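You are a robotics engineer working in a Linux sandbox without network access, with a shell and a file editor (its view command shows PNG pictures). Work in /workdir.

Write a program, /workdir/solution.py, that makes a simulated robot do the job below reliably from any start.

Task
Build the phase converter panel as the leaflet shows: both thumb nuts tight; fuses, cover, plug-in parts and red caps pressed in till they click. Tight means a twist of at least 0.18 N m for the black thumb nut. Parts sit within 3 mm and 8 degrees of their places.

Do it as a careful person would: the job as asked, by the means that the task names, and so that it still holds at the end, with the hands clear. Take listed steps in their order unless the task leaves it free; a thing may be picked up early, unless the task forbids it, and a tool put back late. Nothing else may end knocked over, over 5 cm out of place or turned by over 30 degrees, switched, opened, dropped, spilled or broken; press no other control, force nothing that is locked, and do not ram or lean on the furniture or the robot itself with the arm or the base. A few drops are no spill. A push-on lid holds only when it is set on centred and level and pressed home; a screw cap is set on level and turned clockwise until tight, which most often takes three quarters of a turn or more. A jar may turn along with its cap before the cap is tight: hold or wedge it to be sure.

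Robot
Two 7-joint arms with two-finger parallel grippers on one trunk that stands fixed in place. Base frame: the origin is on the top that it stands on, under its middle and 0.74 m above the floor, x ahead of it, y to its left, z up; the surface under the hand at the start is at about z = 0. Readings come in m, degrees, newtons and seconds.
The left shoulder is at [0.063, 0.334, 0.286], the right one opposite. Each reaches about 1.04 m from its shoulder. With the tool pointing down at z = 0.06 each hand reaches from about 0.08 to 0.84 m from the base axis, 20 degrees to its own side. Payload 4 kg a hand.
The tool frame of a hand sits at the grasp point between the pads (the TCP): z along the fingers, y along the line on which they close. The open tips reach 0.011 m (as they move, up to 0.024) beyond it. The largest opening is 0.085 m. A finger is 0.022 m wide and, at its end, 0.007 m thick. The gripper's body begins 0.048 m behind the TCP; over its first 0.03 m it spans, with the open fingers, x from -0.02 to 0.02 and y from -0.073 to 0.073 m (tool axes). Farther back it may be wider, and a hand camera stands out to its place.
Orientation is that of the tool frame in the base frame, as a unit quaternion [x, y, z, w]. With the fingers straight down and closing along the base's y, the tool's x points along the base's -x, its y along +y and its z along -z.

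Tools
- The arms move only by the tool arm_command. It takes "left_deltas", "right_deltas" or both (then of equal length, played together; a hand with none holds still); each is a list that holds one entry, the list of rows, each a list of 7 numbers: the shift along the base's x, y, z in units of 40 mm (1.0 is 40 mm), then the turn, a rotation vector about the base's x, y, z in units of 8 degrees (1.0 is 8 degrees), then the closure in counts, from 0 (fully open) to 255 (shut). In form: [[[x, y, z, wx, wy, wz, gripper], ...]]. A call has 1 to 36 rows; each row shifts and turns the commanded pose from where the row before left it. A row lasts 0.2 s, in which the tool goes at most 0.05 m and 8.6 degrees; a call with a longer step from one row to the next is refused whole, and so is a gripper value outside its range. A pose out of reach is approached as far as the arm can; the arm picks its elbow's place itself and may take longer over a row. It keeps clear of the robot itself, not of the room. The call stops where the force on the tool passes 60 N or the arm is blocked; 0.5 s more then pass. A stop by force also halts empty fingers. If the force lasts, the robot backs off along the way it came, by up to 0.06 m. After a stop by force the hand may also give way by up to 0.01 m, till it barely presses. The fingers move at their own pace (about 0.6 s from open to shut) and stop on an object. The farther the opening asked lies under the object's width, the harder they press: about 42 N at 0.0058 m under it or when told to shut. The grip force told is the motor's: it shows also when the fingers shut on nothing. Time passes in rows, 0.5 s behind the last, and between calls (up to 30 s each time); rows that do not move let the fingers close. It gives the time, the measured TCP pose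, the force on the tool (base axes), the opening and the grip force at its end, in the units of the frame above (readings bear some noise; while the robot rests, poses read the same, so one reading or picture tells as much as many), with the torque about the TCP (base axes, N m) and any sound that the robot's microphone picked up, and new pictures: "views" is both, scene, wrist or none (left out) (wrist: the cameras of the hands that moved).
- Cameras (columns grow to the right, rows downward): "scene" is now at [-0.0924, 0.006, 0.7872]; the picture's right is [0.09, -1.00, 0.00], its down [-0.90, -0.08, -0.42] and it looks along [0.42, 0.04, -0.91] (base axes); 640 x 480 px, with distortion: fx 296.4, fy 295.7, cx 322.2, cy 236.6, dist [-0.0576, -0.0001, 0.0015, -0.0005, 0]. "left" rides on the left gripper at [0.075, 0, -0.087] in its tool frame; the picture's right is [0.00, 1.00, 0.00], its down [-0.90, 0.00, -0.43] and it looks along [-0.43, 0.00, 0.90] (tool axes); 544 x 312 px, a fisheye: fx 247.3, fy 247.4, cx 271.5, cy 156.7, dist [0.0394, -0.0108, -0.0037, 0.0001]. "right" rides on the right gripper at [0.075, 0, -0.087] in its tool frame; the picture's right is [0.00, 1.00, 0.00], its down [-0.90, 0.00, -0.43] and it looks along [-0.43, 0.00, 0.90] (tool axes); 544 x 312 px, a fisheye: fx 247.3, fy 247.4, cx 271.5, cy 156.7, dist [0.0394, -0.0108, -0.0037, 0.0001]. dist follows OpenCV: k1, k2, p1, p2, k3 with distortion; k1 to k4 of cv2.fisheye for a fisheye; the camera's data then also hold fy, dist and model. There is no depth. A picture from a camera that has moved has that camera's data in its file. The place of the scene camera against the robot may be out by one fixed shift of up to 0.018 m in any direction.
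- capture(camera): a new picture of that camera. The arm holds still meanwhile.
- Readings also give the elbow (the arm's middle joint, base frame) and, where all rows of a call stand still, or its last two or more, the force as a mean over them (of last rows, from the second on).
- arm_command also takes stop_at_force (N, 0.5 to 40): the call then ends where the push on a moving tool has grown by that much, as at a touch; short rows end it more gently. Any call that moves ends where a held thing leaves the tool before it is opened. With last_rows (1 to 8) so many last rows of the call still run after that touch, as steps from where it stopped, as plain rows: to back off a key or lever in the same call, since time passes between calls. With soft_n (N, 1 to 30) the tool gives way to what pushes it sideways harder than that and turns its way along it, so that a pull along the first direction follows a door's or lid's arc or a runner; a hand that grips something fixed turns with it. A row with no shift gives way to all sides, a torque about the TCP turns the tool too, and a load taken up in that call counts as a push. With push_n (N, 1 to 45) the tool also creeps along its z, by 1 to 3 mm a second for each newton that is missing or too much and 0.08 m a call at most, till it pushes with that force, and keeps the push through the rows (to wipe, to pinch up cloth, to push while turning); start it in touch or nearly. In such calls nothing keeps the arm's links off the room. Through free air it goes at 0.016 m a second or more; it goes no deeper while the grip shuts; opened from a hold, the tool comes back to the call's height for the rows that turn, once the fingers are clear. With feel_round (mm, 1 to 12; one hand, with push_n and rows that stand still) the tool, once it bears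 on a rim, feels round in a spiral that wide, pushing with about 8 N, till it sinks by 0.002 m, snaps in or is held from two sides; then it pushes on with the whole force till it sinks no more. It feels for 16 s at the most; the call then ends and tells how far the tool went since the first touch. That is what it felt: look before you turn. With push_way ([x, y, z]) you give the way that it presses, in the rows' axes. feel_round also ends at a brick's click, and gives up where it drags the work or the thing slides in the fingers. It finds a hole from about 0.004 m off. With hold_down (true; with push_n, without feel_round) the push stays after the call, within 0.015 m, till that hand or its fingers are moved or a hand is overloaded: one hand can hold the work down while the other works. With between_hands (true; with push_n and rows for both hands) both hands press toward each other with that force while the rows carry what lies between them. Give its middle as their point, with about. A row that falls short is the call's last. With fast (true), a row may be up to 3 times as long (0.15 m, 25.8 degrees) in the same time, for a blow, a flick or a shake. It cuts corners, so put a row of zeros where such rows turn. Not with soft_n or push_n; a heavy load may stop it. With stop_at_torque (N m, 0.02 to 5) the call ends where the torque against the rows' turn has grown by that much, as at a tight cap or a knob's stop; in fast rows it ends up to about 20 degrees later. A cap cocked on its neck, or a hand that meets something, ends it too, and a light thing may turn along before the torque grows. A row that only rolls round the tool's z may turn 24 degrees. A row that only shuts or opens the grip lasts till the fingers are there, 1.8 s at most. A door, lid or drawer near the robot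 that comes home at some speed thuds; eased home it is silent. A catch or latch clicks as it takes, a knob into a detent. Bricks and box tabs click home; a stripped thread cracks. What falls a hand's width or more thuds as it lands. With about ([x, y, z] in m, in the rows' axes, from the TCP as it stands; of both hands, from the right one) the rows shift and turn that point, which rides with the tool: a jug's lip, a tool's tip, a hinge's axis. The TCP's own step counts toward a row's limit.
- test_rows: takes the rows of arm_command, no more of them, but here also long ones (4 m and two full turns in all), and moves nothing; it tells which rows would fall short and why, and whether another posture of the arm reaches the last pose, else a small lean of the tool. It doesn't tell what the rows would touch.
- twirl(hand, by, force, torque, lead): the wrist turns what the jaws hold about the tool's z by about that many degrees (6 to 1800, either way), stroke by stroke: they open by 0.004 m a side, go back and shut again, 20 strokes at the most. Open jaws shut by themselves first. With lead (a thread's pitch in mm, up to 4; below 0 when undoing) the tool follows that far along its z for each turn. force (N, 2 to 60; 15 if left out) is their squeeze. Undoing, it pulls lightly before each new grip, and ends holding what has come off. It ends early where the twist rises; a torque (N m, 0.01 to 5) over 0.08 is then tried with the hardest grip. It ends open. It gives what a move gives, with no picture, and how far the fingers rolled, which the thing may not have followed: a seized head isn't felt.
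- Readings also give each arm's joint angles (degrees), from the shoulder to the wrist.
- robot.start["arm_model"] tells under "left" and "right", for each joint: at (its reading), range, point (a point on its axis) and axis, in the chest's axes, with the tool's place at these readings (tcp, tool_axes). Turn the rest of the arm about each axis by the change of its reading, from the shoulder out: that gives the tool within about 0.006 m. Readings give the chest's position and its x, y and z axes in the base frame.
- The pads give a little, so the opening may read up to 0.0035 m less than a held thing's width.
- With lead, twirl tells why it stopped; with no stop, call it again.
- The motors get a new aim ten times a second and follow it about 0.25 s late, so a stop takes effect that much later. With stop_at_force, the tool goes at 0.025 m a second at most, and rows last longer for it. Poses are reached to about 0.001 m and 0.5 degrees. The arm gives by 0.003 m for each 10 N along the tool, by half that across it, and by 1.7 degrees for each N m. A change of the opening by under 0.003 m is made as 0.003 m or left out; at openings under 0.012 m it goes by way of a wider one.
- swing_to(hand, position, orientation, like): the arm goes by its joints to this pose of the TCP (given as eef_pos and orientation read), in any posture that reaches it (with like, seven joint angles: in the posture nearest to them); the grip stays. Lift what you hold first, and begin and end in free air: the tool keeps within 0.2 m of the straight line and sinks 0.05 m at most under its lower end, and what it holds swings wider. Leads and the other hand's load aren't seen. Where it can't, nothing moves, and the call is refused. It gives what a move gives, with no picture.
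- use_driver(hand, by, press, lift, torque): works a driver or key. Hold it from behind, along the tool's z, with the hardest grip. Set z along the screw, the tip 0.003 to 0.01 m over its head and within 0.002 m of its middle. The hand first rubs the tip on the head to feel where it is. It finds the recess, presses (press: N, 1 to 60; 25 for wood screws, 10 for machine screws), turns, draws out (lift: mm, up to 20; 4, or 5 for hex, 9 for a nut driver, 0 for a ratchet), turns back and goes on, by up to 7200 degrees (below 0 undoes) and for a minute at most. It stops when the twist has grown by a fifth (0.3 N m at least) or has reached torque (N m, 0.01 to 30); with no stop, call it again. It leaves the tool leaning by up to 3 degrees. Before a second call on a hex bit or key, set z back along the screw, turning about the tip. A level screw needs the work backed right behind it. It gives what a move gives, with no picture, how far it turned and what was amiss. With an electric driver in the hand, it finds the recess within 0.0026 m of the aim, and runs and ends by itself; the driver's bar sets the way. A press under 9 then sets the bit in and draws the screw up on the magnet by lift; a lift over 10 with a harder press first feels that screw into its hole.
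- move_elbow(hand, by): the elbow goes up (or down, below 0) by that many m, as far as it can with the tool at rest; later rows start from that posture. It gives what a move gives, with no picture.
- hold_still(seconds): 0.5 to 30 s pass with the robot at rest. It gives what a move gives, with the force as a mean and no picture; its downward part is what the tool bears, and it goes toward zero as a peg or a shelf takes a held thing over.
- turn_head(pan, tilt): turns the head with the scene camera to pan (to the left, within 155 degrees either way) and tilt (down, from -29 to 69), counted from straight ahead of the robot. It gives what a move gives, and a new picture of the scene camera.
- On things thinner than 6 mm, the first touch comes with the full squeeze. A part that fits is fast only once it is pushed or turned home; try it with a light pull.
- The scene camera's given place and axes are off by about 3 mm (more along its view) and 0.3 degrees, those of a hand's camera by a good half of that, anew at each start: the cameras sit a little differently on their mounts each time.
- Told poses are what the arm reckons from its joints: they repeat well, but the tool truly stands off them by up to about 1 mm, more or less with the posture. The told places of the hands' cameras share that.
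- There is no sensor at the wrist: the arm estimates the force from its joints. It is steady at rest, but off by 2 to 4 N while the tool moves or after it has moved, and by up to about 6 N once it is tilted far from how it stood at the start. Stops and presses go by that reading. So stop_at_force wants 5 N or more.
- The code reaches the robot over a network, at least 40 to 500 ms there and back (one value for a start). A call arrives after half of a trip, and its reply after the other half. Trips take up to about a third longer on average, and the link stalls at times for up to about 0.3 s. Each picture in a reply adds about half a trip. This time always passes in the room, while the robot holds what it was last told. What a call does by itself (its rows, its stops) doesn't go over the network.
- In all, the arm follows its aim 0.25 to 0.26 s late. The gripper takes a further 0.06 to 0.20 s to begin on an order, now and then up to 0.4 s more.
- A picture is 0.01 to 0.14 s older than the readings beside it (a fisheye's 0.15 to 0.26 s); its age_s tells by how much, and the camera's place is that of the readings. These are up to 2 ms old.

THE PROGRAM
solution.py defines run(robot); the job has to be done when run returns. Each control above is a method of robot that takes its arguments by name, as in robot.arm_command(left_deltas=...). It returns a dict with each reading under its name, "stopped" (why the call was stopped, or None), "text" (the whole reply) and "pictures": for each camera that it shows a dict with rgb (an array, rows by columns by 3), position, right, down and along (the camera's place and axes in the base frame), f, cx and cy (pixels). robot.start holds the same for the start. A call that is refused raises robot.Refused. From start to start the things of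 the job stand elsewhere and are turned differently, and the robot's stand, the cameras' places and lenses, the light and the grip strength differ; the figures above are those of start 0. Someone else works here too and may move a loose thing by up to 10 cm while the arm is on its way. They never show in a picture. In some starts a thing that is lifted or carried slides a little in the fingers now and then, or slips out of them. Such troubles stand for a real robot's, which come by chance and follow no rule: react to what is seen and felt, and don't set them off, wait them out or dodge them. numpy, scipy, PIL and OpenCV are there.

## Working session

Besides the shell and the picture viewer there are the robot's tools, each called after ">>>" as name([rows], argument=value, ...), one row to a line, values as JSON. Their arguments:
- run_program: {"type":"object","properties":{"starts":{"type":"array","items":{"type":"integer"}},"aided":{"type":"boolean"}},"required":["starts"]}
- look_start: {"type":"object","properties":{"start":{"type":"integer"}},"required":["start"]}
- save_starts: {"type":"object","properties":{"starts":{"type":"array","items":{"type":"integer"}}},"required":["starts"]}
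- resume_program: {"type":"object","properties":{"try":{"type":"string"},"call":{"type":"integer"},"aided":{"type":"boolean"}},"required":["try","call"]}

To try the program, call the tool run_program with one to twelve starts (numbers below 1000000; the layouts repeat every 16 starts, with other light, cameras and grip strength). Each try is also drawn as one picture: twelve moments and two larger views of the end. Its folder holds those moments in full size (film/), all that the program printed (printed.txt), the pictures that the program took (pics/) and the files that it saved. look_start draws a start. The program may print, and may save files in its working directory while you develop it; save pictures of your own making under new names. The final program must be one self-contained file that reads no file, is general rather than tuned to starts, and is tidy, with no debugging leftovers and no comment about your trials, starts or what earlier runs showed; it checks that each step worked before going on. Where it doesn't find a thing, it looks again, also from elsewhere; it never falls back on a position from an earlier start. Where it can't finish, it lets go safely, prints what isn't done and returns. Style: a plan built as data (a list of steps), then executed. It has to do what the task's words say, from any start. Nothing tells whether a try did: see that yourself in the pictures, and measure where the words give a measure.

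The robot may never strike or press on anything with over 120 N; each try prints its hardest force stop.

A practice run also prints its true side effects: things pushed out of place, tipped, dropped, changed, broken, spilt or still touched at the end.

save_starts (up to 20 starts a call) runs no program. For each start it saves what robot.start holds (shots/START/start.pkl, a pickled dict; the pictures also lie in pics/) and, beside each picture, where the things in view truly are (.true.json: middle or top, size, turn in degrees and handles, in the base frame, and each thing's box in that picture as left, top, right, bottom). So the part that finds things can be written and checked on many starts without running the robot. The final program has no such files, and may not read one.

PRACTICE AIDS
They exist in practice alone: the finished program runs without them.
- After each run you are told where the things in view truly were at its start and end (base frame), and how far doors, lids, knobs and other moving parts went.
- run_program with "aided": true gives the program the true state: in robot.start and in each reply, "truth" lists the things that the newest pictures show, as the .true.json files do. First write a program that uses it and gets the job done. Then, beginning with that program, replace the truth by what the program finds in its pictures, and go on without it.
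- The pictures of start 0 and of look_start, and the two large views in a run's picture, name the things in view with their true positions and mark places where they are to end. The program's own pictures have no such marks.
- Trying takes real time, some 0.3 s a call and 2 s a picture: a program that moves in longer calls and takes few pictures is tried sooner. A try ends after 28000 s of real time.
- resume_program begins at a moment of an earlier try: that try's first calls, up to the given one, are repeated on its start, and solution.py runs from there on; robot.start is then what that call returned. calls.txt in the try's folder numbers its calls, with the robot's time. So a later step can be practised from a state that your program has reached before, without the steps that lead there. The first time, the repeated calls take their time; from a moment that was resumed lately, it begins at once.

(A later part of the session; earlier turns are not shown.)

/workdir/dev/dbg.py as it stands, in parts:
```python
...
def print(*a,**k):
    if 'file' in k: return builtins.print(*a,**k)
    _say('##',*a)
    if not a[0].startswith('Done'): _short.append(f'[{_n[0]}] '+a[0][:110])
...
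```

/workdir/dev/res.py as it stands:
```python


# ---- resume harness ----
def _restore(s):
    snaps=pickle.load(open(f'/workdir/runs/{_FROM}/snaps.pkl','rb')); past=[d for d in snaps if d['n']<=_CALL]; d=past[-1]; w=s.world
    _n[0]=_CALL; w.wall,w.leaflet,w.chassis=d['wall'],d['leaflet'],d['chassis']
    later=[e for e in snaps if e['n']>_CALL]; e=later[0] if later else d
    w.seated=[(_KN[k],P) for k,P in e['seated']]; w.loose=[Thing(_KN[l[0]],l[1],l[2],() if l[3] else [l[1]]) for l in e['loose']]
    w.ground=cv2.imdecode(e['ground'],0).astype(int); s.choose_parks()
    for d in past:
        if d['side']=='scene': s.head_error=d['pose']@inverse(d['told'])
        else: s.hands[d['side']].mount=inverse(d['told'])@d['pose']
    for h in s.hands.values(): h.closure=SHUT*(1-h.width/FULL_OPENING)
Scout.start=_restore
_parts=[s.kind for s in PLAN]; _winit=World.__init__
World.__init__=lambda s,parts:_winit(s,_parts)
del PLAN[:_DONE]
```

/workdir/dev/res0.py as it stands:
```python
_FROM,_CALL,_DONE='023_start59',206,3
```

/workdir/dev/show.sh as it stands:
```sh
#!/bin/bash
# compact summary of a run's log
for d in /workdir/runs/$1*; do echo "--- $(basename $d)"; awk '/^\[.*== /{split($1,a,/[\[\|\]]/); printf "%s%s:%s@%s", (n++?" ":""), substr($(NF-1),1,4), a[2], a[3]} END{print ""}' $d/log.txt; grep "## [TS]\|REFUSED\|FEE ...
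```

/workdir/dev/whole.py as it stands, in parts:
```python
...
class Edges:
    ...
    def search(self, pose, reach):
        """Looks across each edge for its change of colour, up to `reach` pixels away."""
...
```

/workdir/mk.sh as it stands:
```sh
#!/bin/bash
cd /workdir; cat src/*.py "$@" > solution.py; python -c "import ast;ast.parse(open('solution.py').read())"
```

>>> resume_program(try="023_start59", call=206, aided=true)

```text
start 59: the program ran to its end; ended at 621 s after 49 calls; force stops 0; side effects: none; picture: runs/026_start59/film.png
truly, at the start (base frame, m): panel chassis middle [0.252, -0.062, 0.056], turned -90.0 degrees; run capacitor middle [0.387, 0.22, 0.044], turned 4.0 degrees; start capacitor middle [0.325, 0.292, 0.044], turned -110.0 degrees; run capacitor middle [0.425, 0.043, 0.044], turned -8.0 degrees; brown clamp strap middle [0.191, 0.254, 0.016], turned -68.0 degrees; red terminal cap middle [0.424, 0.419, 0.009], turned -81.0 degrees; red terminal cap middle [0.405, 0.312, 0.009], turned 109.0 degrees; red terminal cap middle [0.3, 0.145, 0.009], turned -126.0 degrees; black thumb nut middle [0.37, -0.245, 0.008], turned -81.0 degrees; black thumb nut middle [0.386, -0.086, 0.008], turned 109.0 degrees; white contactor middle [0.555, -0.429, 0.022], turned 50.0 degrees; blue start relay middle [0.3, -0.451, 0.017], turned -91.0 degrees; green terminal block middle [0.306, -0.265, 0.01], turned -128.0 degrees; cartridge fuse middle [0.481, -0.351, 0.007], turned -100.0 degrees; cartridge fuse middle [0.403, -0.309, 0.007], turned 42.0 degrees; cartridge fuse middle [0.3, -0.351, 0.007], turned -34.0 degrees
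truly, at the end (base frame, m): panel chassis middle [0.252, -0.062, 0.056], turned -90.0 degrees; run capacitor middle [0.387, 0.22, 0.044], turned 4.0 degrees; start capacitor middle [0.325, 0.292, 0.044], turned -110.0 degrees; run capacitor middle [0.425, 0.043, 0.044], turned -8.0 degrees; brown clamp strap middle [0.191, 0.254, 0.016], turned -68.0 degrees; red terminal cap middle [0.424, 0.419, 0.009], turned -81.0 degrees; red terminal cap middle [0.405, 0.312, 0.009], turned 109.0 degrees; red terminal cap middle [0.3, 0.145, 0.009], turned -126.0 degrees; black thumb nut middle [0.37, -0.245, 0.008], turned -81.0 degrees; black thumb nut middle [0.386, -0.086, 0.008], turned 109.0 degrees; white contactor middle [0.555, -0.429, 0.022], turned 50.0 degrees; blue start relay middle [0.3, -0.451, 0.017], turned -91.0 degrees; green terminal block middle [0.306, -0.265, 0.01], turned -128.0 degrees; orange fuse cover middle [0.211, -0.105, 0.054], turned 90.0 degrees; red hose plug middle [0.19, 0.604, 0.007], turned -137.0 degrees; brass thumb nut middle [0.145, -0.763, 0.007], turned 90.0 degrees
seated 4, 6 pictures, 140s real, cpu 20s
```

```bash
cd /workdir && cut -c1-200 $(ls -d runs/*start59 | tail -1)/log.txt
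```

```text
[206|493] == press on the fuse cover 1s
[206|493]  plan fuse cove None 5.5s
[206|493]  travel left [576,254,154] lean 22 q [3,31,0,99,-29,43,84] cost 7.4
[209|502]   measure True fuse cove [587,235,23] up[0, 0, 1] z143 moved [-0.2,0.1,0] best 0.70/161 of 1 doubts 0 []
[209|502] ## COAX fuse cover ('left', np.float64(0.048), 'd[-0,-0,-0] r[-0,0,-35]')
[209|502]  plan fuse cove ('left', 0, '3.8', 'any') 4.8s
[209|502]  travel left [587,235,159] lean 0 q [-10,38,0,80,0,62,-96] cost 3.8
[209|502]    path ['[-3,19,4,101,-46,77,-56]', '[-10,38,0,80,0,62,-96]'] 0.3s
[212|519]   measure True fuse cove [588,235,24] up[0, 0, 1] z118 moved [0.5,0.2,0.4] best 0.63/176 of 1 doubts 0 []
[212|519] ## COAX fuse cover ('left', np.float64(0.048), 'd[-0,-0,0] r[-0,0,-35]')
[212|519]  plan fuse cove ('left', 0, '3.7', 'any') 5.9s
[216|532]   down False d[0.1,-0.1,0.1] r[0,0.2,0.3] F 2.6
[218|535]   took 14.1 14.0
[218|535]  travel left [480,355,159] lean 0 q [3,25,0,104,0,51,153] cost 0.0
[218|535]    path ['[-1,34,6,89,6,54,-75]', '[3,25,0,104,0,51,153]'] 0.3s
[222|551]   in hand 0.63 0.83/156 d[-0.9,0.4,0.3] r[0,-0.4,0.1]
[225|558]    ! arm_command stopped in row 4 (left hand): TOUCHi None 
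[225|558]   down True d[-0.1,0.3,4.3] r[0.3,-0.1,0.2] F 0.9
[228|562]  plan fuse cove ('left', 0, '0.0', 'seat') 0.2s
[228|562]  travel left [480,355,159] lean 0 q [3,25,0,104,0,51,153] cost 0.0
[231|565]   measure True fuse cove [480,355,24] up[0, 0, 1] z173 moved [0,0,0] best 0.91/166 of 3 doubts 0 []
[231|565]  plan fuse cove ('left', 0, '0.0', 'seat') 0.2s
[235|573]   down False d[-0.1,-0.2,-0.6] r[0.1,0.1,0.2] F 1.7
[237|576]   took 14.1 14.0
[237|576]  travel left [212,-105,189] lean 0 q [-71,27,0,94,-0,59,-160] cost 0.4
[240|594]   in hand 0.40 0.72/166 d[-0.4,0.5,0] r[-0.1,-0.9,-0.1]
[240|594]   chassis 0.79/521 d[0.2,-0.4,-0] r[0,0,-0]
[243|601]    ! arm_command stopped in row 4 (left hand): TOUCHi None 
[243|601]   down True d[0.3,-0.5,5.9] r[-0,0.1,-0.1] F 4.0
[249|608]    ! arm_command None snap 
[249|608]   push True 1.9:4 1.6:9 1.5:13 1.4:17 1.5:23 1.4:26 0.6:32
[253|612]   seated True 0.80/141 d[0.6,0,-0.5] r[0.4,-1.3,-0.1] chassis 0.84/510 d[0,0.1,-0] r[0,0,0]
[253|612] ## Done: press on the fuse cover.
[253|612]  travel left [116,645,380] lean 0 q [80,1,-0,92,0,87,-90] cost 0.0
```

```bash
cd /workdir && ./mk.sh dev/dbg.py
```

```text
(no output)
```

>>> run_program(starts=[78,94,110,75], aided=true)

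```text
start 78: the program ran to its end; ended at 1532 s after 585 calls; force stops 0; side effects: none; picture: runs/027_start78/film.png
truly, at the start (base frame, m): panel chassis middle [0.372, 0.35, 0.056], turned -75.0 degrees; run capacitor middle [0.558, 0.224, 0.044], turned -58.0 degrees; start capacitor middle [0.475, 0.618, 0.044], turned -25.0 degrees; run capacitor middle [0.82, 0.354, 0.044], turned 42.0 degrees; brown clamp strap middle [0.602, 0.56, 0.016], turned -134.0 degrees; red terminal cap middle [0.829, 0.429, 0.009], turned -62.0 degrees; red terminal cap middle [0.747, 0.529, 0.009], turned -154.0 degrees; red terminal cap middle [0.61, 0.292, 0.009], turned 71.0 degrees; black thumb nut middle [0.161, 0.022, 0.008], turned 45.0 degrees; black thumb nut middle [0.377, -0.069, 0.008], turned 8.0 degrees; white contactor middle [0.329, 0.094, 0.022], turned 22.0 degrees; blue start relay middle [0.432, 0.06, 0.017], turned 61.0 degrees; green terminal block middle [0.426, -0.14, 0.01], turned 155.0 degrees; cartridge fuse middle [0.51, 0.149, 0.007], turned -40.0 degrees; cartridge fuse middle [0.115, 0.193, 0.007], turned -125.0 degrees; cartridge fuse middle [0.241, -0.053, 0.007], turned -138.0 degrees
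truly, at the end (base frame, m): panel chassis middle [0.371, 0.351, 0.056], turned -75.0 degrees; run capacitor middle [0.402, 0.414, 0.074], turned 145.0 degrees; start capacitor middle [0.416, 0.363, 0.074], turned -26.0 degrees; run capacitor middle [0.43, 0.313, 0.074], turned 23.0 degrees; brown clamp strap middle [0.416, 0.364, 0.1], turned 105.0 degrees; red terminal cap middle [0.43, 0.313, 0.114], turned -80.0 degrees; red terminal cap middle [0.416, 0.363, 0.114], turned 27.0 degrees; red terminal cap middle [0.402, 0.414, 0.114], turned -4.0 degrees; black thumb nut middle [0.389, 0.464, 0.112], turned 146.0 degrees; black thumb nut middle [0.443, 0.263, 0.112], turned 13.0 degrees; white contactor middle [0.304, 0.449, 0.061], turned -75.0 degrees; blue start relay middle [0.32, 0.387, 0.056], turned -75.0 degrees; green terminal block middle [0.365, 0.22, 0.047], turned -75.0 degrees; orange fuse cover middle [0.344, 0.298, 0.054], turned 105.0 degrees; folding rule middle [0.332, -0.361, 0.017], turned 53.0 degrees
seated 16, 78 pictures, 1943s real, cpu 55s
[3] Trying again: the right arm has no free way.

start 94: the program ran to its end; ended at 2195 s after 708 calls; force stops 0; side effects: none; picture: runs/027_start94/film.png
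truly, at the start (base frame, m): panel chassis middle [0.372, 0.35, 0.056], turned -75.0 degrees; run capacitor middle [0.558, 0.224, 0.044], turned -58.0 degrees; start capacitor middle [0.475, 0.618, 0.044], turned -25.0 degrees; run capacitor middle [0.82, 0.354, 0.044], turned 42.0 degrees; brown clamp strap middle [0.602, 0.56, 0.016], turned -134.0 degrees; red terminal cap middle [0.829, 0.429, 0.009], turned -62.0 degrees; red terminal cap middle [0.747, 0.529, 0.009], turned -154.0 degrees; red terminal cap middle [0.61, 0.292, 0.009], turned 71.0 degrees; black thumb nut middle [0.161, 0.022, 0.008], turned 45.0 degrees; black thumb nut middle [0.377, -0.069, 0.008], turned 8.0 degrees; white contactor middle [0.329, 0.094, 0.022], turned 22.0 degrees; blue start relay middle [0.432, 0.06, 0.017], turned 61.0 degrees; green terminal block middle [0.426, -0.14, 0.01], turned 155.0 degrees; cartridge fuse middle [0.51, 0.149, 0.007], turned -40.0 degrees; cartridge fuse middle [0.115, 0.193, 0.007], turned -125.0 degrees; cartridge fuse middle [0.241, -0.053, 0.007], turned -138.0 degrees
truly, at the end (base frame, m): panel chassis middle [0.372, 0.35, 0.056], turned -75.0 degrees; run capacitor middle [0.404, 0.412, 0.074], turned 154.0 degrees; start capacitor middle [0.417, 0.362, 0.074], turned 164.0 degrees; run capacitor middle [0.431, 0.311, 0.074], turned 29.0 degrees; brown clamp strap middle [0.417, 0.362, 0.1], turned 105.0 degrees; red terminal cap middle [0.431, 0.311, 0.114], turned -78.0 degrees; red terminal cap middle [0.417, 0.362, 0.114], turned -154.0 degrees; red terminal cap middle [0.404, 0.412, 0.114], turned -121.0 degrees; black thumb nut middle [0.389, 0.462, 0.112], turned 156.0 degrees; black thumb nut middle [0.444, 0.261, 0.112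], turned 64.0 degrees; white contactor middle [0.304, 0.447, 0.061], turned -75.0 degrees; blue start relay middle [0.321, 0.386, 0.056], turned -74.0 degrees; green terminal block middle [0.366, 0.219, 0.047], turned -75.0 degrees; orange fuse cover middle [0.345, 0.297, 0.054], turned 105.0 degrees; folding rule middle [0.332, -0.361, 0.017], turned 53.0 degrees
seated 16, 123 pictures, 2412s real, cpu 79s

start 110: the program ran to its end; ended at 2055 s after 807 calls; force stops 0; side effects: none; picture: runs/027_start110/film.png
truly, at the start (base frame, m): panel chassis middle [0.372, 0.35, 0.056], turned -75.0 degrees; run capacitor middle [0.558, 0.224, 0.044], turned -58.0 degrees; start capacitor middle [0.475, 0.618, 0.044], turned -25.0 degrees; run capacitor middle [0.82, 0.354, 0.044], turned 42.0 degrees; brown clamp strap middle [0.602, 0.56, 0.016], turned -134.0 degrees; red terminal cap middle [0.829, 0.429, 0.009], turned -62.0 degrees; red terminal cap middle [0.747, 0.529, 0.009], turned -154.0 degrees; red terminal cap middle [0.61, 0.292, 0.009], turned 71.0 degrees; black thumb nut middle [0.161, 0.022, 0.008], turned 45.0 degrees; black thumb nut middle [0.377, -0.069, 0.008], turned 8.0 degrees; white contactor middle [0.329, 0.094, 0.022], turned 22.0 degrees; blue start relay middle [0.432, 0.06, 0.017], turned 61.0 degrees; green terminal block middle [0.426, -0.14, 0.01], turned 155.0 degrees; cartridge fuse middle [0.51, 0.149, 0.007], turned -40.0 degrees; cartridge fuse middle [0.115, 0.193, 0.007], turned -125.0 degrees; cartridge fuse middle [0.241, -0.053, 0.007], turned -138.0 degrees
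truly, at the end (base frame, m): panel chassis middle [0.372, 0.35, 0.056], turned -75.0 degrees; run capacitor middle [0.403, 0.412, 0.074], turned -116.0 degrees; start capacitor middle [0.417, 0.362, 0.074], turned -25.0 degrees; run capacitor middle [0.431, 0.312, 0.074], turned 40.0 degrees; brown clamp strap middle [0.416, 0.362, 0.1], turned 106.0 degrees; red terminal cap middle [0.431, 0.312, 0.114], turned 100.0 degrees; red terminal cap middle [0.417, 0.362, 0.114], turned -153.0 degrees; red terminal cap middle [0.403, 0.412, 0.114], turned -123.0 degrees; black thumb nut middle [0.389, 0.462, 0.112], turned 148.0 degrees; black thumb nut middle [0.444, 0.262, 0.112], turned -9.0 degrees; white contactor middle [0.304, 0.447, 0.061], turned -75.0 degrees; blue start relay middle [0.32, 0.386, 0.056], turned -74.0 degrees; green terminal block middle [0.367, 0.219, 0.047], turned -76.0 degrees; orange fuse cover middle [0.345, 0.297, 0.054], turned 105.0 degrees; folding rule middle [0.332, -0.361, 0.017], turned 53.0 degrees
seated 16, 144 pictures, 2364s real, cpu 85s
[3] Trying again: the right arm has no free way.
[133] Trying again: the fuse cover slipped out of the fingers.
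[322] Trying again: the white contactor slipped out of the fingers.
[356] Trying again: the white contactor slipped out of the fingers.
[526] Trying again: the thumb nut is not fast in its place.

start 75: the program ran to its end; ended at 1692 s after 660 calls; force stops 1, the hardest at 125 N; side effects: none; picture: runs/027_start75/film.png
truly, at the start (base frame, m): panel chassis middle [0.252, -0.062, 0.056], turned -90.0 degrees; run capacitor middle [0.387, 0.22, 0.044], turned 4.0 degrees; start capacitor middle [0.325, 0.292, 0.044], turned -110.0 degrees; run capacitor middle [0.425, 0.043, 0.044], turned -8.0 degrees; brown clamp strap middle [0.191, 0.254, 0.016], turned -68.0 degrees; red terminal cap middle [0.424, 0.419, 0.009], turned -81.0 degrees; red terminal cap middle [0.405, 0.312, 0.009], turned 109.0 degrees; red terminal cap middle [0.3, 0.145, 0.009], turned -126.0 degrees; black thumb nut middle [0.37, -0.245, 0.008], turned -81.0 degrees; black thumb nut middle [0.386, -0.086, 0.008], turned 109.0 degrees; white contactor middle [0.555, -0.429, 0.022], turned 50.0 degrees; blue start relay middle [0.3, -0.451, 0.017], turned -91.0 degrees; green terminal block middle [0.306, -0.265, 0.01], turned -128.0 degrees; cartridge fuse middle [0.481, -0.351, 0.007], turned -100.0 degrees; cartridge fuse middle [0.403, -0.309, 0.007], turned 42.0 degrees; cartridge fuse middle [0.3, -0.351, 0.007], turned -34.0 degrees
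truly, at the end (base frame, m): panel chassis middle [0.252, -0.062, 0.056], turned -90.0 degrees; run capacitor middle [0.298, -0.01, 0.074], turned -142.0 degrees; start capacitor middle [0.298, -0.062, 0.074], turned -110.0 degrees; run capacitor middle [0.297, -0.114, 0.074], turned -8.0 degrees; brown clamp strap middle [0.298, -0.062, 0.1], turned -91.0 degrees; red terminal cap middle [0.297, -0.114, 0.114], turned -84.0 degrees; red terminal cap middle [0.298, -0.062, 0.114], turned -100.0 degrees; red terminal cap middle [0.298, -0.01, 0.114], turned -126.0 degrees; black thumb nut middle [0.297, -0.166, 0.112], turned 141.0 degrees; black thumb nut middle [0.298, 0.042, 0.112], turned -177.0 degrees; white contactor middle [0.212, 0.051, 0.061], turned -90.0 degrees; blue start relay middle [0.212, -0.013, 0.056], turned -90.0 degrees; green terminal block middle [0.211, -0.186, 0.047], turned -90.0 degrees; orange fuse cover middle [0.211, -0.105, 0.054], turned -91.0 degrees; red hose plug middle [0.19, 0.604, 0.007], turned -137.0 degrees; brass thumb nut middle [0.145, -0.763, 0.007], turned 90.0 degrees
seated 16, 86 pictures, 2127s real, cpu 64s
[77] Trying again: the fingers did not close on the fuse as they should.
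```

```bash
cd /workdir; grep -n "!" runs/027_start75/log.txt | grep -v "TOUCH\|snap\|twirl" | cut -c1-260; n=$(grep -n "!" runs/027_start75/log.txt | grep -v "TOUCH\|snap\|twirl" | head -1 | cut -d: -f1); sed -n "$((n-8)),$((n+10))p" runs/027_start75/log.txt | cut -c1-260
```

```text
141:[202|485]    ! arm_command stopped in row 2 (right hand): it sank and bears again, or is held from two sides; the commanded pose is now t None 
189:[286|644]    ! arm_command stopped in row 2 (left hand): the force on the tool passed its limit at 125 N (the readings are from after the None 
431:[624|1632]    ! arm_command stopped in row 2 (left hand): it sank and bears again, or is held from two sides; the commanded pose is now th None 
449:[648|1674]    ! arm_command stopped in row 2 (left hand): it sank and bears again, or is held from two sides; the commanded pose is now th None 
[192|464]   down False d[-0.1,0.4,-0.1] r[-0,0.2,0.1] F -1.3
[194|467]   took 14.1 14.0
[194|467]  travel right [210,-105,189] lean 0 q [56,5,0,127,0,49,-33] cost 0.1
[194|467]    path ['[56,1,-0,123,0,55,-33]', '[56,5,0,127,0,49,-33]'] 0.1s
[197|473]   in hand 0.15 0.79/168 d[-1.2,0.7,0.4] r[-0.1,-0.5,0.3]
[197|473]   chassis 0.83/510 d[1.2,0,-0] r[0,0,-0.1]
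[200|479]    ! arm_command stopped in row 3 (right hand): TOUCH None 
[200|479]   down True d[0.2,0.1,10] r[-0.2,-0,-0.1] F 1.3
[202|485]    ! arm_command stopped in row 2 (right hand): it sank and bears again, or is held from two sides; the commanded pose is now t None 
[202|485]   FEEL d[0.8,-0.6,-4.5] r[0.7,0.1,-0.2] 1.9
[206|488]    ! arm_command None snap 
[206|488]   push True 7.1:1 1.3:7 1.2:16 1.1:21 0.1:26
[210|492]   seated True 0.82/143 d[0.6,0.3,-0.7] r[0.3,-1.3,-0.3] chassis 0.85/508 d[-0.1,-0.2,-0] r[0,0,0.1]
[210|492] ## Done: press on the fuse cover.
[210|492] == plug in the terminal block 497s
[210|492]  travel right [291,-240,139] lean 0 q [21,8,0,135,0,36,-99] cost 7.5
[210|492]    path ['[52,1,4,123,0,55,-34]', '[21,8,0,135,0,36,-99]'] 0.1s
[214|500]   measure True green ter [307,-264,10] up[1, 0, 0] z125 moved [2,-0.1,0] best 0.88/97 of 13 doubts 0 [('green termin', '[-1,-1,-0]', 90)]
[214|500]  plan green ter ('right', 0, '3.0', 'green ter [415,-450,10] up[1, 0, 0] z90') 1.0s
```

```bash
cd /workdir && sed -n '176,203p' runs/027_start75/log.txt | cut -c1-240; sed -n '282,289p' runs/027_start75/calls.txt | cut -c1-200; ls runs/027_start75 runs/027_start75/film
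```

```text
[254|584]  travel left [545,420,134] lean 0 q [11,35,0,92,0,53,161] cost 0.5
[254|584]    path ['[66,0,14,80,-0,99,-90]', '[11,29,0,87,-0,63,161]', '[11,35,0,92,0,53,161]'] 0.2s
[260|603]   see ?run capac [585,234,43] up[0, 0, 1] z0
[260|603]   measure True green ter [546,422,14] up[0, 0, 1] z-34 moved [-0,-0,0] best 0.85/107 of 13 doubts 0 [('green termin', '[-1,1,-0]', 0)]
[260|603]  plan green ter ('left', 0, '0.6', 'seat') 0.2s
[264|610]   down False d[-0,-0.1,-0.1] r[0.1,0.1,0.2] F -0.1
[266|613]   took 39.9 40.0
[266|613]  travel left [211,-186,164] lean 0 q [-74,38,0,79,-0,63,17] cost 0.0
[266|613]    path ['[14,26,-5,80,2,72,160]', '[-74,31,-0,67,-0,81,17]', '[-74,38,0,79,-0,63,17]'] 0.3s
[271|626]   in hand 0.12 0.69/84 d[-1.7,-0.2,-0.1] r[-0.1,0,-0.1]
[271|626]   chassis 0.86/249 d[-1.1,-0.3,0] r[-0,0,-0.1]
[274|632]    ! arm_command stopped in row 3 (left hand): TOUCHi None 
[274|632]   down True d[-0.1,0.7,10.6] r[0.1,-0,0.1] F -0.9
[286|644]    ! arm_command stopped in row 2 (left hand): the force on the tool passed its limit at 125 N (the readings are from after the None 
[286|644]   push False 6.6:-1 6.7:3 6.7:8 6.8:13 6.8:18 6.7:21 6.6:27 6.4:30 6.4:34 6.0:39 4.3:40 3.3:41 -4.3:-1
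[291|650]    ! arm_command stopped in row 2 (left hand): TOUCHi None 
[298|657]    ! arm_command None snap 
[298|657]   push True 0.6:0 0.5:5 0.4:8 0.4:12 0.3:17 0.3:21 0.2:26 -0.8:29
[300|659]   seated True 0.67/82 d[0.9,0.3,0.2] r[-0.3,0.6,0] chassis 0.80/224 d[0,-0.1,-0] r[-0,0,0.1]
[300|659] ## Done: plug in the terminal block.
[300|659] == plug in the relay 675s
[300|659]  travel left [116,645,380] lean 0 q [80,1,-0,92,0,87,-90] cost 0.0
[303|668]  travel right [270,-452,146] lean 0 q [-30,7,0,135,0,38,150] cost 9.4
[306|674]   measure True blue rela [300,-451,17] up[1, 0, 0] z175 moved [2.1,0.9,0.1] best 0.85/125 of 15 doubts 0 [('blue start r', '[0,-0,0]', 90)]
[306|674]  plan blue rela ('right', 0, '1.7', 'blue rela [370,-420,17] up[1, 0, 0] z60') 1.1s
[306|674]  travel right [300,-451,128] lean 0 q [14,17,-49,133,22,37,133] cost 1.7
[308|679]   measure True blue rela [300,-451,17] up[1, 0, 0] z175 moved [0.1,0.2,-0] best 0.85/129 of 7 doubts 0 [('blue start r', '[-0,-0,0]', 90)]
[308|679]  plan blue rela ('right', 0, '1.7', 'blue rela [370,-420,17] up[1, 0, 0] z60') 1.0s
282 639.7 s arm_command
283 640.6 s arm_command
284 641.6 s arm_command
285 642.5 s arm_command
286 643.7 s arm_command
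287 644.7 s arm_command
288 646.0 s arm_command
289 647.2 s arm_command
runs/027_start75:
calls.txt
film
film.png
log.txt
pics
printed.txt
snaps.pkl
solution.py

runs/027_start75/film:
00_0s.png
01_46s.png
02_90s.png
03_153s.png
04_252s.png
05_355s.png
06_556s.png
07_723s.png
08_896s.png
09_1102s.png
10_1391s.png
11_1692s.png
```

```bash
cd /workdir && python - <<'EOF'
import glob,re,collections
S=collections.defaultdict(list)
for f in sorted(glob.glob('runs/02[01367]*/log.txt')):
    step=None; feel=False; n=0
    for l in open(f):
        if '] == ' in l: step=l.split('== ')[1].rsplit(' ',1)[0]; n=0
        if 'FEEL' in l: feel=l.split('FEEL ')[1].split(' r')[0]
        m=re.search(r'push (True|False) (.*)',l)
        if m:
            tr=[tuple(map(float,x.split(':'))) for x in m.group(2).split()]
            k=[w for w in('cover','fuse','block','relay','contactor','cap') if w in step][0]
            S[k].append((m.group(1)=='True',tr,feel,f.split('/')[1],n)); feel=False; n+=1
for k,v in S.items():
    print('==',k,len(v))
    out=[]
    for ok,tr,feel,run,n in v:
        if len(tr)<2: out.append('-'); continue
        first=next((h for h,F in tr[1:] if F>6),tr[-1][0]); 
        h,F=tr[-2]; s=f'{first:.1f}/{h:.1f}@{F:.0f}>{tr[-1][0]:.1f}'
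        out.append(s+('' if ok else ' NO')+('F' if feel else '')+("'" if n else ''))
    print('  '.join(out if len(out)<30 else sorted(out)[:8]+['...']+sorted(out)[-22:]))
EOF
```

```text
== fuse 69
-  -  -  -0.3/0.7@5>-0.3'  0.2/1.7@1>0.2  0.4/1.9@5>0.4  0.4/2.6@6>0.4  1.7/1.7@8>-1.6'  ...  5.0/4.3@14>1.3  5.1/2.7@11>-0.2  5.1/2.8@11>0.4  5.1/2.9@9>0.2  5.1/3.3@12>0.7  5.1/3.4@10>0.1  5.2/2.8@11>0.7  5.2/3.6@8>0.4  5.3/2.5@9>0.1  5.3/3.3@10>0.2  5.3/3.4@11>0.5  5.3/3.4@14>-0.0  5.5/2.2@10>-0.0  5.8/3.3@11>0.5  5.8/4.4@15>0.3  5.8/4.9@17>0.6  5.9/1.5@38>-3.0 NO  6.0/1.8@15>0.4  6.2/-0.8@29>-3.2 NO  6.3/2.4@12>0.8  6.5/1.3@46>-4.2 NO  6.7/0.3@44>-8.7 NO
== cover 21
-  -  1.5/1.5@12>0.7  1.2/1.1@14>0.3  1.8/1.6@22>0.3F  6.6/6.0@41>5.9 NOF  1.3/1.0@31>-0.7F  -  1.7/1.7@13>0.8  0.8/0.8@15>0.2F  1.0/1.0@11>0.4  -  1.8/1.8@14>0.9F  1.7/1.5@20>0.7  1.1/1.0@20>0.2F  1.5/1.4@15>0.7F  1.6/1.4@26>0.6  -  1.3/1.1@21>0.1F  1.5/1.5@18>0.6F  1.7/1.3@19>0.4
== block 20
1.3/1.1@26>0.3  1.1/1.1@16>0.3  1.5/1.3@22>0.3F  1.3/1.0@21>0.3F  6.8/6.4@39>-3.7F  1.5/1.0@34>-0.1  1.4/1.2@23>0.2  1.7/1.2@35>-0.1  1.4/1.1@25>0.2  1.5/1.3@20>0.4  1.5/0.6@36>-0.1  1.5/1.4@19>0.4  1.3/1.1@34>0.0  0.7/0.8@19>-0.5  1.3/1.2@17>0.2F  1.1/0.8@29>-0.3F  6.7/3.3@41>-4.3 NO  0.4/0.2@26>-0.8'  1.1/1.0@19>0.1  1.1/0.9@18>-0.0F
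== relay 19
5.9/3.1@25>0.4  5.9/1.6@18>0.3  6.0/2.8@21>1.3  5.4/3.3@28>-0.0  4.6/2.2@23>0.4F  4.9/3.5@25>1.0F  6.8/2.1@17>0.2  3.5/3.1@17>0.9F  5.6/2.2@23>0.3  6.0/2.8@23>0.2  5.5/2.6@24>0.4  4.6/3.5@20>1.1  6.7/2.7@25>1.0  6.7/6.4@46>3.3 NO  6.3/2.8@21>1.1  4.8/2.9@22>0.6F  6.8/2.8@19>0.2  6.0/3.7@24>1.2  3.8/3.6@22>0.5F
== contactor 19
1.8/1.5@35>0.6  4.3/4.0@23>3.0  1.9/1.6@32>0.6  2.4/2.0@27>1.0  2.1/1.8@28>0.7  2.1/1.9@37>0.5  2.3/2.0@30>1.2  3.7/3.4@26>2.2  3.3/3.1@30>1.7  2.4/1.9@30>0.9  2.6/2.5@21>1.5  3.0/2.8@21>1.6  5.7/5.0@36>4.0  2.2/1.8@31>0.9F  1.5/1.2@26>0.4  2.4/2.0@35>1.1  2.6/2.1@27>1.3  2.7/2.3@31>1.5F  2.3/2.1@23>1.2
== cap 54
-  -  -  -  -  -  0.2/-0.1@19>-0.8F  0.4/0.4@11>-0.4  ...  1.2/0.6@18>-0.3F  1.2/0.8@26>-0.6  1.2/0.9@26>-0.1  1.2/1.0@13>0.3  1.2/1.0@20>-0.1F  1.2/1.1@12>-0.0  1.2/1.2@11>0.1  1.2/1.2@11>0.3  1.3/0.9@14>0.1  1.3/1.1@12>0.3  1.3/1.1@18>0.1  1.3/1.1@19>-0.0  1.3/1.1@22>-0.9  1.3/1.2@14>-0.1  1.3/1.2@19>-0.0F  1.3/1.3@11>0.3  1.4/0.6@18>-0.1F  1.4/0.9@22>-0.0  1.5/1.2@20>0.1  1.5/1.3@16>0.3  1.5/1.7@15>0.6  1.7/1.5@12>0.2
```

```bash
cd /workdir && head -8 runs/027_start78/log.txt | cut -c1-200; dev/show.sh 027 0; echo; awk -F'[[|]' '$2>=500 && $2<=560' runs/027_start110/log.txt | grep -v "path\|plan" | cut -c1-190 | head -40
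```

```text
[1|1]  travel left [116,645,380] lean 0 q [80,1,-0,92,0,87,-90] cost 0.0
[1|1]    path ['[-38,29,76,90,-29,83,-139]', '[80,1,-0,92,0,87,-90]'] 0.1s
[3|9]  travel right [260,-330,380] lean 0 q [0,-16,0,106,0,90,90] cost 2.0
[3|9]    path None 0.6s
[3|9] ## Trying again: the right arm has no free way.
[4|11]  travel right [248,-262,380] lean 0 q [20,-16,0,106,0,90,90] cost 0.0
[7|26]   chassis 0.82/596 
[7|26]  travel right [365,338,210] lean 22 q [71,52,0,46,-16,66,46] cost 10.7
--- 027_start110
fuse:27@79 fuse:49@117 fuse:75@168 cove:99@207 bloc:156@335 rela:227@478 cont:292@617 ring:389@798 ring:407@830 ring:426@859 capa:461@921 tigh:480@964 tigh:508@1189 cap:696@1846 cap:722@1901 cap:762@1975
--- 027_start75
fuse:23@91 fuse:46@135 fuse:102@267 cove:160@394 bloc:210@492 rela:300@659 cont:369@796 ring:448@949 ring:467@985 ring:486@1018 capa:505@1048 tigh:524@1076 tigh:552@1306 cap:580@1544 cap:606@1578 cap:632@1640
--- 027_start78
fuse:23@70 fuse:45@110 fuse:71@164 cove:96@204 bloc:143@299 rela:214@436 cont:281@583 ring:331@684 ring:350@722 ring:369@752 capa:406@818 tigh:425@862 tigh:453@1094 cap:480@1335 cap:504@1380 cap:543@1449
--- 027_start94
fuse:23@84 fuse:45@134 fuse:71@198 cove:94@246 bloc:138@356 rela:212@542 cont:279@718 ring:323@829 ring:342@875 ring:486@1302 capa:525@1397 tigh:544@1450 tigh:571@1690 cap:597@1929 cap:618@1990 cap:664@2093

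[500|1101]   twirl False d[1.6,-1.7,-2.1] r[-0.2,-0.3,-0.1] 720.0 [44,24,-28,118,16,41,51] z 128.2 w 37.6
[502|1161]   twirl False d[-0.4,-0.8,-1.1] r[0.2,-0.3,-0.1] 720.0 [44,24,-28,118,17,41,50] z 129.0 w 37.6
[504|1174]    ! twirl the twist at the wrist rose to the torque asked for None 
[504|1174]   twirl True d[-0.1,0.3,-0.1] r[-0.1,0.1,-13.6] 2.0 [46,24,-32,118,19,42,61] z 129.9 w 38.0
[506|1187]    ! twirl the twist at the wrist rose to the torque asked for None 
[506|1187]   twirl True d[0.1,0.4,0.1] r[0.1,0.4,-9.3] 1.0 [48,25,-34,118,21,43,69] z 129.9 w 38.0
[508|1189]   seated True 0.83/80 d[0.1,0.3,2] r[0,0,-0] chassis 0.75/175 d[-0.8,-0,-0] r[-0,-0,0.2]
[508|1189] ## Done: screw the first thumb nut tight.
[508|1189] == screw the second thumb nut tight 1416s
[508|1189]  travel left [377,-69,127] lean 0 q [-52,37,0,89,0,54,22] cost 0.0
[511|1197]   measure True thumb nut [376,-68,8] up[0, 0, 1] z167 moved [-0.5,0.8,0] best 0.77/66 of 9 doubts 0 [('black thumb ', '[1,-1,-0]', 0)]
[515|1204]   down False d[0,0.1,-0] r[-0.2,-0,0.1] F 1.5
[517|1207]   took 26.0 25.2
[517|1207]  travel left [444,262,176] lean 0 q [-10,20,0,109,-0,51,-146] cost 0.0
[520|1218]   in hand 0.34 0.76/60 d[-0.1,0.2,-0.5] r[-0,0.1,-0]
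[520|1218]   chassis 0.85/156 d[-0.2,0.2,-0] r[0,0,0.2]
[523|1221]    ! arm_command stopped in row 2 (left hand): TOUCHi None 
[523|1221]   down True d[-2,-4.6,11.1] r[-1.3,1,-0.4] F -0.5
[525|1247]    ! twirl the grip shut on nothing None 
[525|1247]   twirl False d[-0.1,0,-3.5] r[-1.8,-3.4,-130.2] 310.0 [8,26,-23,111,12,45,-27] z 133.8 w 16.0
[526|1249] ## Trying again: the thumb nut is not fast in its place.
[526|1249]  travel left [444,262,176] lean 0 q [-10,20,0,109,-0,51,-11] cost 4.1
[529|1253]   measure False thumb nut [444,262,112] up[0, 0, 1] z78 moved [0,0,0] best 0.00/0 of 19 doubts 0 [('black thumb ', '[-13,-7,5]', 90)]
[529|1253]  travel left [430,286,241] lean 0 q [-7,13,0,105,0,62,-127] cost 6.0
[531|1261]   measure False thumb nut [444,262,112] up[0, 0, 1] z78 moved [0,0,0] best 0.00/0 of 19 doubts 0 [('black thumb ', '[-13,-7,5]', 90)]
[531|1261]  travel left [444,234,241] lean 0 q [-14,16,0,101,0,64,76] cost 6.6
[534|1274]   measure False thumb nut [444,262,112] up[0, 0, 1] z78 moved [0,0,0] best 0.00/0 of 19 doubts 0 [('black thumb ', '[-13,-7,5]', 90)]
[534|1274]  search [445,260,0]
[534|1274]  travel left [445,206,183] lean 0 q [-18,21,0,105,0,54,72] cost 8.2
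[536|1276]  search [385,350,0]
[536|1276]  travel left [376,366,190] lean 22 q [28,10,0,126,-30,48,109] cost 7.5
[538|1280]  search [355,250,0]
[538|1280]  travel left [328,203,183] lean 0 q [-25,8,0,123,0,48,95] cost 8.5
[540|1284]  search [350,430,0]
[540|1284]  travel left [350,449,190] lean 22 q [39,19,0,112,-19,64,139] cost 7.6
[542|1288]  search [315,335,0]
[542|1288]  travel left [268,308,183] lean 0 q [-6,-3,0,136,0,47,144] cost 8.5
[544|1292]  search [430,405,0]
[544|1292]  travel left [421,421,190] lean 22 q [32,17,0,115,-28,52,111] cost 7.4
[546|1296]   see ?thumb nut [419,169,8] up[0, 0, 1] z0
```

```bash
cd /workdir && grep -c search runs/027_start*/log.txt; grep -n "== \|search\|ASKEW\|COAX" runs/027_start94/log.txt | cut -d']' -f2- | cut -c1-40 | tr '\n' ';' | cut -c1-1800; echo; grep "see " runs/027_start94/log.txt | cut -c1-420 | head -14
```

```text
runs/027_start110/log.txt:46
runs/027_start75/log.txt:0
runs/027_start78/log.txt:0
runs/027_start94/log.txt:45
 == press in the first fuse 82s; == press in the second fuse 138s; == press in the third fuse 212s; == press on the fuse cover 267s; == plug in the terminal block 386s; == plug in the relay 577s; == plug in the contactor 772s; == stand the first run capacitor in its; == stand the start capacitor in its rin;  search [375,250,0];  search [410,-80,0];  search [365,360,0];  search [440,270,0];  search [340,440,0];  search [330,205,0];  search [480,25,0];  search [415,-300,0];  search [530,-190,0];  search [320,310,0];  search [625,-100,0];  search [425,375,0];  search [335,-385,0];  search [285,415,0];  search [75,0,0];  search [400,465,0];  search [140,380,0];  search [475,-245,0];  search [425,205,0];  search [680,-40,0];  search [30,255,0];  search [675,225,0];  search [575,-145,0];  search [-5,75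,0];  search [410,310,0];  search [-5,-75,0];  search [285,475,0];  search [300,-430,0];  search [345,610,0]; ## ASKEW start capacitor 0.00/0 [361,31;  search [325,35,0];  search [250,165,0];  search [425,-165,0];  search [365,260,0];  search [90,195,0];  search [290,350,0];  search [395,360,0];  search [440,255,0];  search [335,455,0];  search [480,15,0];  search [155,300,0];  search [20,-115,0];  search [515,635,0];  search [445,495,0];  search [375,460,0];  search [410,660,0]; == stand the second run capacitor in it; == lay the strap over the capacitors 13; == screw the first thumb nut tight 1428; == screw the second thumb nut tight 177; == press on the first red cap 2119s; == press on the second red cap 2179s; == press on the third red cap 2304s;

[23|84]   see +fuse cove [72,-104,24] up[0, 0, 1] z83 | +clamp str [602,560,16] up[0, 0, 1] z-150 | +green ter [425,-141,10] up[1, 0, 0] z46 | +blue rela [433,59,17] up[1, 0, 0] z-33 | +red cap [608,291,8] up[0, 0, -1] z7 | +red cap [747,527,8] up[0, 0, -1] z21 | +red cap [828,428,8] up[0, 0, -1] z12 | +fuse [114,193,7] up[1, 0, 0] z143 | +fuse [241,-53,7] up[1, 0, 0] z128 | +fuse [508,148,7] up[1, 0, 0] z-129 | +whi
[74|207]   see -white con [330,93,22] up[1, 0, 0] z-76
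[82|226]   see +white con [329,93,22] up[1, 0, 0] z-76
[147|386]   see ?start cap [323,33,43] up[0, 0, 1] z0
[157|414]   see ?run capac [769,288,43] up[0, 0, 1] z0
[168|438]   see -run capac [769,288,43] up[0, 0, 1] z0 | +run capac [822,354,43] up[0, 0, 1] z135
[282|725]   see -start cap [323,33,43] up[0, 0, 1] z0
[462|1248]   see -thumb nut [462,606,13] up[1, 0, 0] z44
[468|1259]   see +start cap [476,617,43] up[0, 0, 1] z-156
```

```bash
cd /workdir; ls; wc -l src/*.py; cat mk.sh; cat rs.sh
```

```text
dev
mk.sh
pics
rs.sh
runs
shots
solution.py
src
src_bak8
start0
   105 src/a_base.py
   170 src/b_camera.py
   158 src/c_solids.py
   253 src/d_models.py
   161 src/e_fit.py
   103 src/f_kinematics.py
   130 src/g_find.py
   363 src/h_world.py
   158 src/i_space.py
   186 src/j_routes.py
   193 src/k_rig.py
   226 src/l_scout.py
   331 src/m_builder.py
    40 src/n_plan.py
  2577 total
#!/bin/bash
cd /workdir; cat src/*.py "$@" > solution.py; python -c "import ast;ast.parse(open('solution.py').read())"
#!/bin/bash
# rs.sh RUNDIR CALL STEPS_DONE [extra]
cd /workdir; echo "_FROM,_CALL,_DONE='$1',$2,$3" > dev/res0.py; ./mk.sh dev/dbg.py dev/res0.py dev/res.py $4
```

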